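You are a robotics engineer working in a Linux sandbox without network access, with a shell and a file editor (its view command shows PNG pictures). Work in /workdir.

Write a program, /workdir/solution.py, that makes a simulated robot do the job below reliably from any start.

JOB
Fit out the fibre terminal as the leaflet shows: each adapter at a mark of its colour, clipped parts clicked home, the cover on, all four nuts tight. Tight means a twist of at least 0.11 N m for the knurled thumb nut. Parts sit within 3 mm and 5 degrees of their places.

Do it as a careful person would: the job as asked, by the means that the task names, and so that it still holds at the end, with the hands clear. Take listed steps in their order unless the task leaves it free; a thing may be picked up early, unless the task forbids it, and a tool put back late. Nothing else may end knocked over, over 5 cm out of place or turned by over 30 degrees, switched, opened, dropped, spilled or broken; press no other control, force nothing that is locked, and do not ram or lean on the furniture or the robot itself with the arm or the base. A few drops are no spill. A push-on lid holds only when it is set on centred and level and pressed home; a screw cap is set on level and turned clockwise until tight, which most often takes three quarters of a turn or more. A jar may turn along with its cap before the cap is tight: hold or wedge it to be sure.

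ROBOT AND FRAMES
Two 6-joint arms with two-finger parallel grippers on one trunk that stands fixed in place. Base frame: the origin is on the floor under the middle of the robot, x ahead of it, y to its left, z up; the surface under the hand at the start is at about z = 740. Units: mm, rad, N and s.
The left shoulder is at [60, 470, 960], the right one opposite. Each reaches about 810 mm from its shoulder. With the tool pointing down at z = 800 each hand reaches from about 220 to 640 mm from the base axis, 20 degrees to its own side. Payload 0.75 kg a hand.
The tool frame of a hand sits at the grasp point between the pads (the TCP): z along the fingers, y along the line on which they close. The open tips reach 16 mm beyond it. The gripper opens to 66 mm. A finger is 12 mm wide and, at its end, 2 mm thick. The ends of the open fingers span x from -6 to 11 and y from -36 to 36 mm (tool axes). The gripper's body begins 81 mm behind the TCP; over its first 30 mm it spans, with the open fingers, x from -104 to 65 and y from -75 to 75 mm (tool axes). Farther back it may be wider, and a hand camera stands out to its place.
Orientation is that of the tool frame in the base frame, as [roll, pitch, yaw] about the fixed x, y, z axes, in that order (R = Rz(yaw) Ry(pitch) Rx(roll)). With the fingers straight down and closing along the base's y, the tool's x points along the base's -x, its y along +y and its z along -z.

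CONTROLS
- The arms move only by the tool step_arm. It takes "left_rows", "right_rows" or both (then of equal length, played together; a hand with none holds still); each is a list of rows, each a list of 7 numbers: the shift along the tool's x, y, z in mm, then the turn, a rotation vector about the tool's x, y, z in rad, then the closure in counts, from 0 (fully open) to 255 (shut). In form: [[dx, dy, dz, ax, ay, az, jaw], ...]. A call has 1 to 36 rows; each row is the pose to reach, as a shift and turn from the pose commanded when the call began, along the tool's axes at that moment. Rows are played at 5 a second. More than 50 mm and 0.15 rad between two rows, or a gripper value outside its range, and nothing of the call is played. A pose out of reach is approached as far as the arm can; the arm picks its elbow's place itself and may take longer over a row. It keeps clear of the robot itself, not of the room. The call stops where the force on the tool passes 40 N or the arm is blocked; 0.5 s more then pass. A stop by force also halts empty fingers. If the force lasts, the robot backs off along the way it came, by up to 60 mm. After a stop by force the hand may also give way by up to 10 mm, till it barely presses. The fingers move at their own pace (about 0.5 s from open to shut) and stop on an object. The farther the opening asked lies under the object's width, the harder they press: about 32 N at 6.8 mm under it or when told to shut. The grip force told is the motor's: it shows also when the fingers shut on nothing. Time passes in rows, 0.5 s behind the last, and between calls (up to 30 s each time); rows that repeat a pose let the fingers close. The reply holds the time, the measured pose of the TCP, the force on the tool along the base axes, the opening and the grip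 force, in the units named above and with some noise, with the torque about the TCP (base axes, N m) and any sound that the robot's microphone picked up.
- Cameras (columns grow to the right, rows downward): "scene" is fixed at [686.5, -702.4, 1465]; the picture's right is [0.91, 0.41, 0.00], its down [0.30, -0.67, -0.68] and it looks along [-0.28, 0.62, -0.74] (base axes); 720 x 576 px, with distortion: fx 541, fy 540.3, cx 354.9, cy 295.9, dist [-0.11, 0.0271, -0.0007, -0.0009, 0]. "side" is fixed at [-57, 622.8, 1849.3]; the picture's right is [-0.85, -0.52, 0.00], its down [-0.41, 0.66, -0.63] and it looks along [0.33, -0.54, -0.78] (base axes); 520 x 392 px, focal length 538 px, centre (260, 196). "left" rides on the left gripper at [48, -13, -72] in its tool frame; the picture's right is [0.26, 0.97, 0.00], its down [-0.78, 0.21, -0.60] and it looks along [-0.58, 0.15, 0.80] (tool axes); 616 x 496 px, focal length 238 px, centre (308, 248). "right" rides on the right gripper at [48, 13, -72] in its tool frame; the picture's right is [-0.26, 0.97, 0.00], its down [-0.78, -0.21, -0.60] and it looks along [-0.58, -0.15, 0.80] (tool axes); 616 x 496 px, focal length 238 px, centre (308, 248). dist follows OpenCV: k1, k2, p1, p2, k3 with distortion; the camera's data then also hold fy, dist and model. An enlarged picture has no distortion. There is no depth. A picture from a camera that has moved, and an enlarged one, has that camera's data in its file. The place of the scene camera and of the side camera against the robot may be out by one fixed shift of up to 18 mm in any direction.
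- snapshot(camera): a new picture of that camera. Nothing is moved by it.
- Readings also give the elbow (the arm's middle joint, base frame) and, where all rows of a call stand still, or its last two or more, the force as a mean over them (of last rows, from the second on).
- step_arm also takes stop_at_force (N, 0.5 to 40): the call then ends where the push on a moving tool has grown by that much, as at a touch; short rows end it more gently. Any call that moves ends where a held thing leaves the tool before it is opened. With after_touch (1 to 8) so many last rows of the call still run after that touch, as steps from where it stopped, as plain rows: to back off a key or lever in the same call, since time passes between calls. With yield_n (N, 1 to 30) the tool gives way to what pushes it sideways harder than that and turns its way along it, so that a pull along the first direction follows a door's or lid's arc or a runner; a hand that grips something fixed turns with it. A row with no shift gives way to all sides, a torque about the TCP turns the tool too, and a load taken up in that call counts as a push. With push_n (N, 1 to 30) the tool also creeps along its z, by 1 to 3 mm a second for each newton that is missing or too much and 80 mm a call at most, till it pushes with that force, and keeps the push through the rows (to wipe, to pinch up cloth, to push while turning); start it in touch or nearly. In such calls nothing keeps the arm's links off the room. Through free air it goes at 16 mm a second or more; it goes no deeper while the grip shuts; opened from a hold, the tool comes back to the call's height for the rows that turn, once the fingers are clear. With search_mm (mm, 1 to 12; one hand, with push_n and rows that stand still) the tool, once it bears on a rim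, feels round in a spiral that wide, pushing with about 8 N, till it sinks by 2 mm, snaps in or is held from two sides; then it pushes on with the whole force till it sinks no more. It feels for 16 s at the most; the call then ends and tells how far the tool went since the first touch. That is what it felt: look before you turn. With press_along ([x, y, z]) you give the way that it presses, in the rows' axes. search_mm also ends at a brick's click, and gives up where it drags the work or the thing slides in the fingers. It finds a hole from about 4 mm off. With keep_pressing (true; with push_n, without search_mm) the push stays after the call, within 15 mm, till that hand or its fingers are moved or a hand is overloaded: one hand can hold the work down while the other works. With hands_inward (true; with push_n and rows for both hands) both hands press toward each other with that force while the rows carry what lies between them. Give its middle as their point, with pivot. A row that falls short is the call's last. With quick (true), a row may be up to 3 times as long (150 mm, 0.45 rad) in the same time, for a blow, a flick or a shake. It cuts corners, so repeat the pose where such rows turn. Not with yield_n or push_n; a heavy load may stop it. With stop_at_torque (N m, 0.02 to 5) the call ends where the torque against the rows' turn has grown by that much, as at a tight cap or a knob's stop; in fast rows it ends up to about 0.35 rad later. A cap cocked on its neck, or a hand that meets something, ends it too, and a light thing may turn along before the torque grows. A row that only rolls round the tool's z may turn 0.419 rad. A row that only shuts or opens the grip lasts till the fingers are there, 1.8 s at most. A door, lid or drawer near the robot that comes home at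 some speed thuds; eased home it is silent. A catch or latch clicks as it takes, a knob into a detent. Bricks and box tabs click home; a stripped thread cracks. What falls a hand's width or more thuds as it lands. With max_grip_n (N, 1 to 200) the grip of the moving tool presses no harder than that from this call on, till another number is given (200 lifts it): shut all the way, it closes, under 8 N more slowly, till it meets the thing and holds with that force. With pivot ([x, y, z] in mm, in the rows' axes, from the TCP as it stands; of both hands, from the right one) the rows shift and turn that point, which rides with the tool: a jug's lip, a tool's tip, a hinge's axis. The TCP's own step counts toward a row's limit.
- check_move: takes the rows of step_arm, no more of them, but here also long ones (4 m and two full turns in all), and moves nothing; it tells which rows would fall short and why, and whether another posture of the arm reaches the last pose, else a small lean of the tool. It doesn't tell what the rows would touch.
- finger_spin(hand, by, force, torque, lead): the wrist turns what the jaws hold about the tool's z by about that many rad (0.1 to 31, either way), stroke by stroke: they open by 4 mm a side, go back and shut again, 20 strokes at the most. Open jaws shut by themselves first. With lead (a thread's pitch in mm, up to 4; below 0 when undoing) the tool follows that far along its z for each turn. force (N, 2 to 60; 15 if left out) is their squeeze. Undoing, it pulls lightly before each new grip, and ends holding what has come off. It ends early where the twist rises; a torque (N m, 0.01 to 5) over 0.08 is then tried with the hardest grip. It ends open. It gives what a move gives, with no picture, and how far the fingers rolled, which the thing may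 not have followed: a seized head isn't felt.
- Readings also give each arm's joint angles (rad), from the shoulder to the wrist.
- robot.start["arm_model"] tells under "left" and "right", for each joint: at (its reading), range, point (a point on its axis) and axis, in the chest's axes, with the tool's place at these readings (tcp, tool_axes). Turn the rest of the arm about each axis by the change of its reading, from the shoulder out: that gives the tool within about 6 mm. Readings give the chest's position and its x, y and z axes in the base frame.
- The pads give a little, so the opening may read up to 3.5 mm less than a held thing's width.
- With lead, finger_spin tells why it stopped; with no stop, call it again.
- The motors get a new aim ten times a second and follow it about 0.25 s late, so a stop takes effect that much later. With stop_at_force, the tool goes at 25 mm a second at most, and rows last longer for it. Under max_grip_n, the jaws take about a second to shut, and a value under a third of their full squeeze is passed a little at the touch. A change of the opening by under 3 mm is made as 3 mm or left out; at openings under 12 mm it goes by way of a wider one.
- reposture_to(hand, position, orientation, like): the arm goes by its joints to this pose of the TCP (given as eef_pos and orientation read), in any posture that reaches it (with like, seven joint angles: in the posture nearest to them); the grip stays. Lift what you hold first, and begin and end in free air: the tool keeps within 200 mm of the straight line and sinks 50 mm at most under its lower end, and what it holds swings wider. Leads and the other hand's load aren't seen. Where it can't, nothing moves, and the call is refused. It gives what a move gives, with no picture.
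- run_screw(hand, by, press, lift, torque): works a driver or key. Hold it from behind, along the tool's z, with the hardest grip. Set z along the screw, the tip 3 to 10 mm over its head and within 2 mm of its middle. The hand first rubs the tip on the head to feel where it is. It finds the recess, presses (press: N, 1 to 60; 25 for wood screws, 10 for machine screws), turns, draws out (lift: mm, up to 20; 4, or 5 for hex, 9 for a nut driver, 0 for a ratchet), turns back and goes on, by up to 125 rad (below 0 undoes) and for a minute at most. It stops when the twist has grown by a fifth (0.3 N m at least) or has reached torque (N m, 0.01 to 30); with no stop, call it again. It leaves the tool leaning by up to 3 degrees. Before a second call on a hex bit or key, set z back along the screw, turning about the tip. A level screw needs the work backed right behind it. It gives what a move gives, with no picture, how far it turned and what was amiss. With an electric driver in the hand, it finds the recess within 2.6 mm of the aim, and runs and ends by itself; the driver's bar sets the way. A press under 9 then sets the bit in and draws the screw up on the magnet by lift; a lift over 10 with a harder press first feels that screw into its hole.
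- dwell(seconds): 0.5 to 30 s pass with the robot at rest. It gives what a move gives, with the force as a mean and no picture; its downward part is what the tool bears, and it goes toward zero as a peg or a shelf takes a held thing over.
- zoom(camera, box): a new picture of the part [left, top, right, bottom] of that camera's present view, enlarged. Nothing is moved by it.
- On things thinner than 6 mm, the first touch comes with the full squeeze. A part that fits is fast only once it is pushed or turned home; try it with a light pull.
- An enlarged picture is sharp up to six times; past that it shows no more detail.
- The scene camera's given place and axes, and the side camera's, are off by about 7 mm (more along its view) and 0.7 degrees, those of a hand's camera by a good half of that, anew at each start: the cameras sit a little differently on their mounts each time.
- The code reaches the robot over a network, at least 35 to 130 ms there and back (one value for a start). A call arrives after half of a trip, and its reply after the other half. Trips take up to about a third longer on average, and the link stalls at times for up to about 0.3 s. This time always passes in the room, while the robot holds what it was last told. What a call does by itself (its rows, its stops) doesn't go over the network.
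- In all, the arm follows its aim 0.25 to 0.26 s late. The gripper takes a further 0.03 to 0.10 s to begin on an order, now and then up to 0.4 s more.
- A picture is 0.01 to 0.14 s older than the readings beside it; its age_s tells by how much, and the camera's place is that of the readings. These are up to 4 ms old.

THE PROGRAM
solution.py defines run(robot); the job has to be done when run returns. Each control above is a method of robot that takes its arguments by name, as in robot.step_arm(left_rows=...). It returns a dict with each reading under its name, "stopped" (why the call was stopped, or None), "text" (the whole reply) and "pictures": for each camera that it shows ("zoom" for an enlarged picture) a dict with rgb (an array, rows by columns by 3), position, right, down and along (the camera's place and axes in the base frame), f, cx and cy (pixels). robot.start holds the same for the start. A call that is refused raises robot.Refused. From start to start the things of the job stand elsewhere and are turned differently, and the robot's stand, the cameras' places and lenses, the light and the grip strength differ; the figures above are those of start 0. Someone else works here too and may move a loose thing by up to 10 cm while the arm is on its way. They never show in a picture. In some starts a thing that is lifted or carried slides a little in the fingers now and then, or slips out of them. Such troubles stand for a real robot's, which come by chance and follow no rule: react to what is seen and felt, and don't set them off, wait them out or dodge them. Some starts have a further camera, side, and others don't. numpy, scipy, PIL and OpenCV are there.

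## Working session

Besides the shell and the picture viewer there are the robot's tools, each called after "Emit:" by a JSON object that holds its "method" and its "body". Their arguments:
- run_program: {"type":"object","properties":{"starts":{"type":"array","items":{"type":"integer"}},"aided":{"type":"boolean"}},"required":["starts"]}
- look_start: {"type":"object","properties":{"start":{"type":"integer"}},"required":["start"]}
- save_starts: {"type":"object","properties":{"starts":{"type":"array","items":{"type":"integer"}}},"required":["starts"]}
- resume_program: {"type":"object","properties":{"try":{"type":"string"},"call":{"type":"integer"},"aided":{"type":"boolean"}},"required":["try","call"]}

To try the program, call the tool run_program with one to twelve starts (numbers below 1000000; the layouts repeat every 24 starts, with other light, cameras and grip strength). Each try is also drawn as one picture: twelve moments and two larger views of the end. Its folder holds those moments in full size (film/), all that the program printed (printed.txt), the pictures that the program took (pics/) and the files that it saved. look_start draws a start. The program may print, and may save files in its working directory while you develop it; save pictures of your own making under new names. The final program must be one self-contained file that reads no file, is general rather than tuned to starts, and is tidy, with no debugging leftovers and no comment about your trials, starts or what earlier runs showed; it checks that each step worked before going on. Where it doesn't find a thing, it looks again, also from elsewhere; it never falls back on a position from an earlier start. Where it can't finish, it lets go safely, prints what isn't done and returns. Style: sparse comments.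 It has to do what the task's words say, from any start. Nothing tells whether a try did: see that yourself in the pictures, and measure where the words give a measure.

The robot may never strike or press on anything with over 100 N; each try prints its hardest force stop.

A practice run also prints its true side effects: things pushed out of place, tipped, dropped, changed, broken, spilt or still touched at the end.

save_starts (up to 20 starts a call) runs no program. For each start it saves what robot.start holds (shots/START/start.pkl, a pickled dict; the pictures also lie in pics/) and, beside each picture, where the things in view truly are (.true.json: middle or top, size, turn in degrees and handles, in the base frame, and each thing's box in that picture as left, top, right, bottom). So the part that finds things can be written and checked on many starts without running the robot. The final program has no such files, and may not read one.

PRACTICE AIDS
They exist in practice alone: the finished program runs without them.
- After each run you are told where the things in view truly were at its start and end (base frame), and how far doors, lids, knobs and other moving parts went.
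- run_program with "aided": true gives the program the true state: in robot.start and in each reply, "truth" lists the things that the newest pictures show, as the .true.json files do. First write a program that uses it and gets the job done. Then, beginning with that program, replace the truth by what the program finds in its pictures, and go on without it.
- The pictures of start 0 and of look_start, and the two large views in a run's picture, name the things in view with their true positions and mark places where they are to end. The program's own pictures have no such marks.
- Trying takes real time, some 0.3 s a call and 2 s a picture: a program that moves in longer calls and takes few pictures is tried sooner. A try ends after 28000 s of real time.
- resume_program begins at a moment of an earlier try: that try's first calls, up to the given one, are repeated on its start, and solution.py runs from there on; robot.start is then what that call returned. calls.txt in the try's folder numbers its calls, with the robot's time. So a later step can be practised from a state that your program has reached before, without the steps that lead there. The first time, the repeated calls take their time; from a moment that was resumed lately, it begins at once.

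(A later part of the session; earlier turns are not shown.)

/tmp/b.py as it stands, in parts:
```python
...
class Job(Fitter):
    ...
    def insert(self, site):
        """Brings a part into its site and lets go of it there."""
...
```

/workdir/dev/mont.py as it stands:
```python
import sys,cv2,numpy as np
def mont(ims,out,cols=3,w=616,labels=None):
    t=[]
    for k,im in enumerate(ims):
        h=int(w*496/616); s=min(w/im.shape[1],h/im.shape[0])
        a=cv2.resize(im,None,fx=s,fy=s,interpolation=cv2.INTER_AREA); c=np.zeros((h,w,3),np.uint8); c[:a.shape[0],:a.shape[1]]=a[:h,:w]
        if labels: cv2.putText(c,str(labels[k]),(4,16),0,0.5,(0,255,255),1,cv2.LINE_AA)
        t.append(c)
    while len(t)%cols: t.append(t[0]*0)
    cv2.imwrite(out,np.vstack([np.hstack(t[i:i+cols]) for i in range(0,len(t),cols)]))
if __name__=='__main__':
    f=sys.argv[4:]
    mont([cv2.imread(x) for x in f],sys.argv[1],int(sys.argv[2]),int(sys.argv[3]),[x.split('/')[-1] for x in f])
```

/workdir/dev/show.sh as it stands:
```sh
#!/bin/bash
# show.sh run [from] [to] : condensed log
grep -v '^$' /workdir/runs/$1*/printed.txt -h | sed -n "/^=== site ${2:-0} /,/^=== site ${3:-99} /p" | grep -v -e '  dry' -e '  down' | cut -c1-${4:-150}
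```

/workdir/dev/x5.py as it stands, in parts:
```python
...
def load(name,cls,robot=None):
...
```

View /workdir/runs/042_start38/film.png

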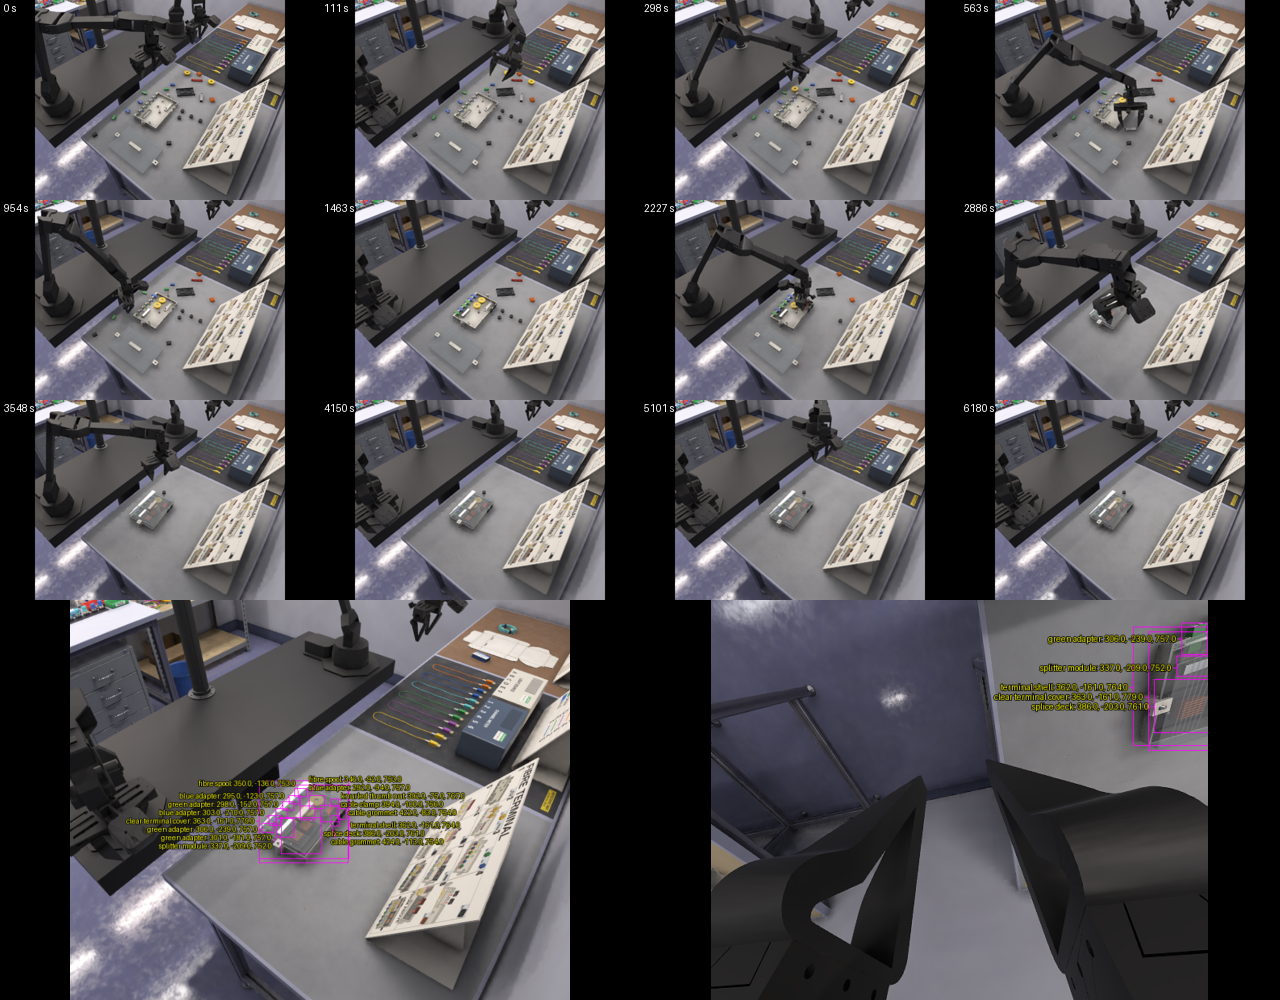

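```bash
cd /workdir; dev/show.sh 042_start38 12 13 | head -120
```

```text
=== site 12 nut call 738 t 1528.20 real 1458.86 cpu 125.13 rss 301
pick nut right miss [0.64 1.19 0.01] z -0.11 change [-0.07 -0.35  0.  ]
  opening 17.20 18.26
  shell 0.86 737 [-0.26  0.2  -0.02 -0.05  0.26  0.11]
  held 0.96 0.95 [ 0.23  0.08  0.57  0.05  0.07 -0.  ] [ 0.4  -0.02  0.84 -0.04 -0.01 -0.  ]
  tap [-0.8  -0.17  5.46] entry 6.00 [-4.6 -4.5  7.6] []
  tap2 [-0.89 -0.18  5.44]
  shell 0.85 671 [-0.02 -0.81  3.4   0.3   1.3   0.44]
  held 0.98 0.96 [ 0.49 -0.23  0.3   0.09  0.76  0.  ] [ 0.52 -0.3   0.43 -0.02  0.96 -0.02]
  tap [-2.48 -0.69  5.37] entry 6.00 [-1.5 -1.   3.1] []
  tap2 [-1.51 -0.84  2.68]
spin 2.80 [ 0.45  0.02 -0.41] F [-1.9 -5.1  8.3] twist 0.10 16.50
Trying again: the nut is not on its stud
  at call 774
  shell 0.79 1090 [ 0.1   0.51 -3.37 -0.57 -1.43  1.44]
  seat 0.29 [-2.42 -1.21  1.64  0.32 -0.5   0.  ]
  shell 0.82 1147 [ 0.26  0.59  0.21  0.02 -0.32 -0.05]
  seat 0.39 [ 0.29  1.58 -0.32 -0.17 -1.5   0.  ]
  shell 0.86 825 [-0.45  0.14 -0.04  0.16 -0.2  -0.08]
  seat 0.40 [-0.94  0.65  0.33  0.36  0.01  0.  ]
Trying again: the nut is not where it should be
  at call 784
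  tumbled nut 0.24 [369.05 -43.54 748.85] [-0.19 -0.22 -0.96] True 0.43 -43.94 0.50
  tumbled nut 0.55 [ 318.61 -153.59  755.48] [-0.03  0.97  0.23] True 0.15 -13.65 0.17
  tumbled nut 0.47 [ 318.8  -123.99  763.5 ] [0.06 0.99 0.16] True 0.18 -6.27 0.00
  tumbled nut 0.81 [412.32 -68.73 792.9 ] [-0.15  0.98  0.11] True 0.95 24.73 0.00
  tumbled nut 0.64 [418.14 -62.46 756.19] [-0.13  0.91 -0.38] True 0.37 -6.80 0.00
  tumbled nut 0.76 [421.23 -61.88 765.38] [ 0.12  0.99 -0.01] True 0.35 -4.15 0.00
  tumbled nut 0.00 [ 448.38 -142.14  749.13] [-0.01  1.    0.  ] False 0.17 -11.57 0.06
  tumbled nut 0.56 [ 329.88 -235.9   771.64] [-0.39  0.9   0.17] True 0.44 8.10 0.00
  tumbled nut 0.43 [ 400.6  -231.37  764.52] [ 0.42  0.2  -0.89] True 0.32 -0.30 0.00
  tumbled nut 0.46 [ 394.73 -250.39  744.11] [-0.27 -0.84 -0.47] True 0.47 -30.72 0.39
  tumbled nut 0.39 [310.95 -60.87 746.85] [-0.3   0.95  0.12] True 0.37 -22.75 0.44
  tumbled nut 0.62 [ 322.68 -182.92  749.43] [-0.06  0.98 -0.19] True 0.19 -20.49 0.22
  tumbled nut 0.00 [ 293.4  -100.89  724.22] [-0.22  0.97  0.07] True 0.37 -46.05 0.89
  tumbled nut 0.36 [379.85 -49.3  752.66] [-0.27  0.9   0.34] True 0.28 -6.66 0.00
  tumbled nut 0.00 [ 460.26 -138.04  701.26] [ 0.21  0.92 -0.32] True 0.45 -49.38 1.00
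  tumbled nut 0.34 [349.27 -49.01 755.19] [-0.7   0.46 -0.55] True 0.26 -17.89 0.22
  tumbled nut 0.42 [346.2 -58.1 797.8] [ 0.22  0.51 -0.84] True 0.31 31.81 0.00
  tumbled nut 0.61 [372.76 -60.25 772.43] [0.64 0.72 0.26] True 0.30 3.53 0.00
  tumbled nut 0.27 [362.94 -45.16 758.05] [ 0.08 -0.45 -0.89] True 0.28 -38.60 0.39
  second look nut 0.62 0.53 [ 402.03 -253.85  749.13]
pick nut right miss [-0.71 -0.16  1.19] z -0.11 change [-0.52  0.65 -0.  ]
  opening 17.80 18.26
  shell 0.89 728 [-0.55  0.03 -0.22 -0.03  0.4   0.13]
  held 0.91 0.94 [ 0.11 -0.08  0.47 -0.23 -0.14 -0.01] [ 0.05 -0.25  0.72 -0.39 -0.09 -0.  ]
  tap [-2.81 -0.58  8.29] entry 6.00 [1.7 2.2 9.2] []
  tap2 [-2.87 -0.51  8.38]
  shell 0.88 696 [ 0.48 -0.27  0.12 -0.05  0.01 -0.  ]
  held 0.89 0.96 [ 0.05  0.65  0.24  0.66 -0.22 -0.01] [ 0.04  0.65  0.31  0.86 -0.27 -0.01]
  tap [-0.23 -0.1   6.05] entry 6.00 [ 5.   5.8 10.2] []
  tap2 [-0.15 -0.1   6.05]
spin 2.80 [-1.25 -2.04 -0.85] F [-4.2 -5.3 10.4] twist 0.13 17.80
  nut 0.92 [ 0.57 -0.57  1.45] in tool [-0.46  0.25 21.53]
spin 8.39 [ 0.65 -0.65 -1.06] F [ 2.6  2.9 10.1] twist 0.13 17.80
  nut 0.89 [-0.36 -0.69  1.53] in tool [ 2.75 -1.65 21.56]
spin 13.97 [ 1.14 -0.86 -1.25] F [-0.7 -1.6 11.1] twist 0.14 18.00
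  nut 0.87 [ 0.14 -0.5   1.36] in tool [ 0.96 -0.9  21.82]
spin 19.56 [ 0.1  -0.12 -1.03] F [-1.5 -3.1  7.7] twist 0.08 17.80
  nut 0.87 [-0.92 -0.47  1.51] in tool [ 0.76 -0.86 22.14]
spin 25.16 [ 0.11 -0.04 -1.46] F [ 1.6  1.1 10.3] twist 0.08 17.50
  nut 0.87 [-1.81 -0.65  1.59] in tool [-1.61 -0.28 22.94]
spin 30.74 [ 1.01 -0.44 -1.3 ] F [ 4.3  4.7 11.2] twist 0.18 16.80
  nut 0.88 [-0.01 -0.24  1.36] in tool [ 1.15 -0.42 20.91]
spin 36.33 [ 0.38 -0.08 -1.05] F [-1.4 -2.   7.6] twist 0.07 16.50
  nut 0.83 [0.07 0.28 1.55] in tool [ 0.36 -0.2  21.42]
spin 37.29 [ 0.02 -0.06 -0.26] F [-1.8 -3.4  8.2] twist 0.07 16.80
  nut 0.85 [-1.62  0.54  0.46] in tool [ 0.54  0.88 22.86]
   wind 37.48 0.06 18.00 [ 0.14 -0.07 -0.08] [-5.4 -6.4 13.7]
   wind 37.67 0.05 18.00 [ 0.04  0.2  -0.09] [-1.5 -0.9 14.7]
   wind 37.88 0.04 18.00 [ 0.35  0.08 -0.33] [-1.  -1.6 13.5]
   wind 38.07 0.14 18.00 [ 0.36  0.   -0.35] [-2.1 -1.8 12.9]
   wind 38.27 0.04 17.50 [ 0.82  0.28 -1.37] [ 3.2  4.8 12.4]
   wind 38.47 0.16 16.80 [ 0.74  0.09 -2.32] [ 3.7  3.8 11.1]
   wind 38.66 0.27 16.80 [ 0.9  -0.05 -2.6 ] [ 4.5  4.3 12.9]
   wind 38.86 0.33 17.00 [ 1.18 -0.3  -2.44] [ 3.1  3.2 12.9]
  shell 0.81 792 [ 1.56 -0.54 -0.05 -0.17 -0.04  0.65]
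  seat 0.77 [ 0.32 -0.15  3.07  0.14 -0.12 -0.  ]
  shell 0.77 1052 [ 0.42  0.02 -0.09  0.24  0.03 -0.05]
  seat 0.85 [ 0.12  0.35  3.61 -0.62  0.13 -0.  ]
  shell 0.82 928 [-0.17  0.96  0.17  0.14 -0.36 -0.05]
  seat 0.77 [-0.1   0.06  2.2   0.27  0.11  0.  ]
=== site 13 nut call 1019 t 2093.60 real 2073.59 cpu 227.10 rss 301
```

```bash
cd /workdir; python3 - <<'E'
import pickle,glob,sys
sys.path.insert(0,'dev')
from mont import mont
import cv2
L=[]
for f in sorted(glob.glob('runs/042_start38/dbg/*.pkl'))[:140]:
    d=pickle.load(open(f,'rb'))
    L.append((f,d['tag']))
k=[i for i,(f,t) in enumerate(L) if t=='held nut'][0]
print([(f[-7:-4],t) for f,t in L[k-2:k+20]])
mont([cv2.imread(f.replace('.pkl','.jpg')) for f,t in L[k-1:k+11]],'/tmp/m.jpg',4,480)
E
```

```text
[('091', 'sight nut'), ('092', 'shell'), ('093', 'held nut'), ('094', 'shell'), ('095', 'held nut'), ('096', 'nut'), ('097', 'shell'), ('098', 'seat nut'), ('099', 'shell'), ('100', 'seat nut'), ('101', 'shell'), ('102', 'seat nut'), ('103', 'perched nut'), ('104', 'perched nut'), ('105', 'perched nut'), ('106', 'perched nut'), ('107', 'perched nut'), ('108', 'perched nut'), ('109', 'perched nut'), ('110', 'perched nut'), ('111', 'perched nut'), ('112', 'perched nut')]
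```

View /tmp/m.jpg

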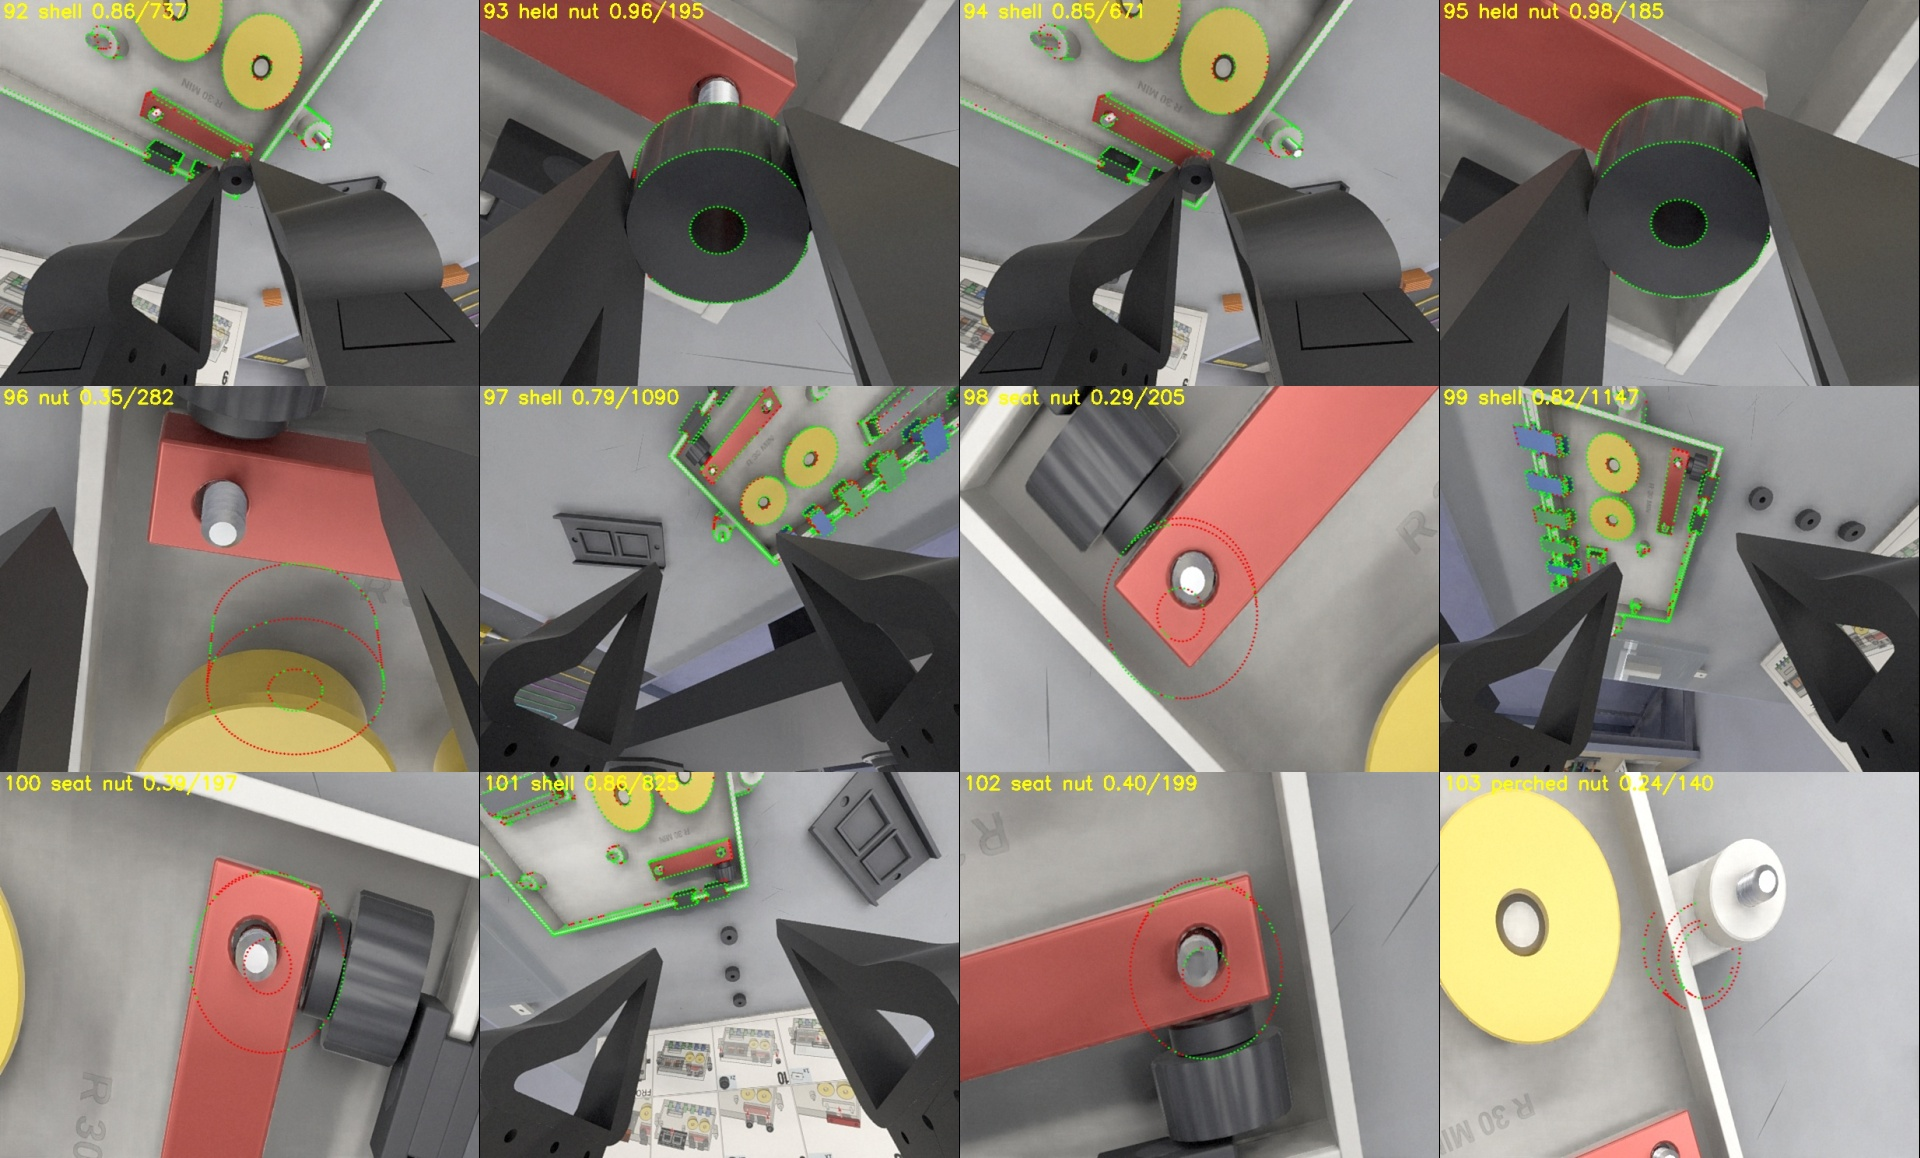

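```bash
cd /workdir; cat > dev/t60.py <<'E'
import glob,re,numpy as np
num=lambda s:[float(x) for x in re.findall(r'-?\d+\.?\d*',s)]
rows=[];lift=[]
for f in sorted(glob.glob('/workdir/runs/0[34]*/printed.txt')):
    L=[l.rstrip() for l in open(f) if l.strip() and not l.startswith(('   dry','  down'))]; kind=None
    for i,l in enumerate(L):
        if l.startswith('=== site'): kind=' '.join(l.split()[2:4])
        if l.startswith('  shell ') and kind:
            v=num(l)[2:]
            if len(v)==6 and (abs(v[2])>2.2 or max(abs(v[3]),abs(v[4]))>1.0): lift.append((f.split('/')[-2],kind,L[i-1][:50],l))
        if l.startswith('  tap ') and kind and 'nut' in kind:
            last=L[i+1] if L[i+1].startswith('  tap2') else l; j=i+1+(last is not l)
            v=num(last[6:])[:3]; acc=L[j].startswith(('spin','  ['))
            nxt=L[j+1] if acc else L[j]
            rows.append((v[2]-num(l.split('entry')[1])[0],np.hypot(*v[:2]),acc,f.split('/')[-2],kind,nxt[:70]))
for r in lift: print(*r,sep=' | ')
print(len(rows))
a=np.array([r[:3] for r in rows],float)
H=np.histogram2d(a[:,0],a[:,1],[[-9,-2,-1.5,-1,-.5,0,.5,1,1.5,2,3,9],[0,.4,.7,1,1.3,1.6,2,2.5,9]])[0].astype(int); print(H)
for r in rows:
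    if r[2] and not r[5].startswith('  nut'): print(r)
E
python3 dev/t60.py
```

```text
031_start3 | 13 nut |    wind 39.07 0.33 0.28 16.80 [ 1.53 -0.53 -1.65]  |   shell 0.20 1055 [-2.73  9.1  -2.86  0.66  1.03 -7.78]
031_start5 | 13 nut |   dev trouble the shell is not where it should be |   shell 0.12 1031 [-33.04  23.22  -3.93   0.09   0.09   1.34]
032_start3 | 16 holder |   opening 21.10 22.00 |   shell 0.24 1558 [ 4.31 -1.44  2.71  0.02  0.08  4.34]
032_start3 | 16 holder |   opening 21.10 22.00 |   shell 0.26 1465 [ 8.77  7.72 -5.29 -0.28  0.16 -6.41]
032_start3 | 16 holder |   opening 21.10 22.00 |   shell 0.28 1536 [13.59  3.02 -4.05  0.36 -0.45 -8.7 ]
032_start3 | 16 holder |   opening 21.10 22.00 |   shell 0.18 1564 [ 9.98 17.67 -6.79  0.4   0.47 -9.09]
032_start3 | 16 holder |   opening 21.10 22.00 |   shell 0.15 1517 [ 4.83 28.84 -6.88  0.32  0.23 -1.95]
040_start15 | 0 spool |   opening 37.10 38.80 |   shell 0.07 856 [ -9.85 -25.43  -2.33   0.04  -0.11  -7.26]
040_start15 | 0 spool |   opening 37.10 38.80 |   shell 0.51 704 [-0.33  3.44 -3.34 -1.16 -0.75 -0.62]
042_start35 | 13 nut |   tap2 [-0.46  0.33  5.67] |   shell 0.80 715 [-0.88 -0.32  4.4   1.78  0.95  0.4 ]
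042_start35 | 13 nut |   at call 795 |   shell 0.84 646 [-0.44 -1.1  -4.92 -1.08 -0.8   0.11]
042_start35 | 18 nut |   tap2 [-0.79  0.48  7.14] |   shell 0.62 834 [-0.19 -0.38  3.06 -0.08  0.92  0.35]
042_start35 | 18 nut |    wind 39.45 0.24 17.50 [-0.05  0.46 -3.89] [ 2.9 |   shell 0.63 750 [-0.4   0.53 -2.49  0.51 -0.9  -0.37]
042_start38 | 12 nut |   tap2 [-0.89 -0.18  5.44] |   shell 0.85 671 [-0.02 -0.81  3.4   0.3   1.3   0.44]
042_start38 | 12 nut |   at call 774 |   shell 0.79 1090 [ 0.1   0.51 -3.37 -0.57 -1.43  1.44]
042_start39 | 12 nut |   tap2 [ 0.01 -0.91  5.29] |   shell 0.90 629 [-0.3  -0.68  3.39  0.73  1.09  0.42]
042_start39 | 12 nut |   at call 805 |   shell 0.87 593 [-0.34  0.93 -4.   -0.57 -0.8  -0.16]
042_start39 | 18 nut |    wind 39.82 0.30 17.60 [ 0.23  0.26 -2.02] [ 1.3 |   shell 0.60 1220 [ 1.51  0.06 -0.88  1.42  0.34 -0.56]
042_start42 | 12 nut |   tap2 [ 1.46 -0.29  5.5 ] |   shell 0.79 749 [-2.09  0.35  3.34  0.54  1.06  0.27]
042_start42 | 12 nut |    wind 38.85 0.48 16.80 [-0.25 -0.26 -0.74] [-0.2 |   shell 0.83 977 [-1.3  -2.37 -3.29 -0.27 -1.3  -1.07]
199
[[ 2  3  7  2  1  1  1  0]
 [ 9  6  7  8  3  1  4  0]
 [ 6 12  9  3  6  2  2  1]
 [ 3  8  7  2  2  1  1  0]
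 [ 3  7  3  2  2  3  3  5]
 [ 2  1  2  0  0  1  1  4]
 [ 0  0  2  0  3  1  3  8]
 [ 0  0  0  3  1  2  2  3]
 [ 0  0  0  0  2  0  0  0]
 [ 0  0  0  1  2  0  0  7]
 [ 0  0  0  0  0  0  0  0]]
(-3.32, np.float64(1.727917822120022), True, '042_start38', '12 nut', 'Trying again: the nut is not on its stud')
```

```bash
cd /workdir; python3 - <<'E'
import sys
sys.path.insert(0,'dev')
from mont import mont
import cv2
mont([cv2.imread('runs/042_start38/dbg/%03d.jpg'%k) for k in range(103,123)],'/tmp/m.jpg',5,384)
E
```

```text
(no output)
```

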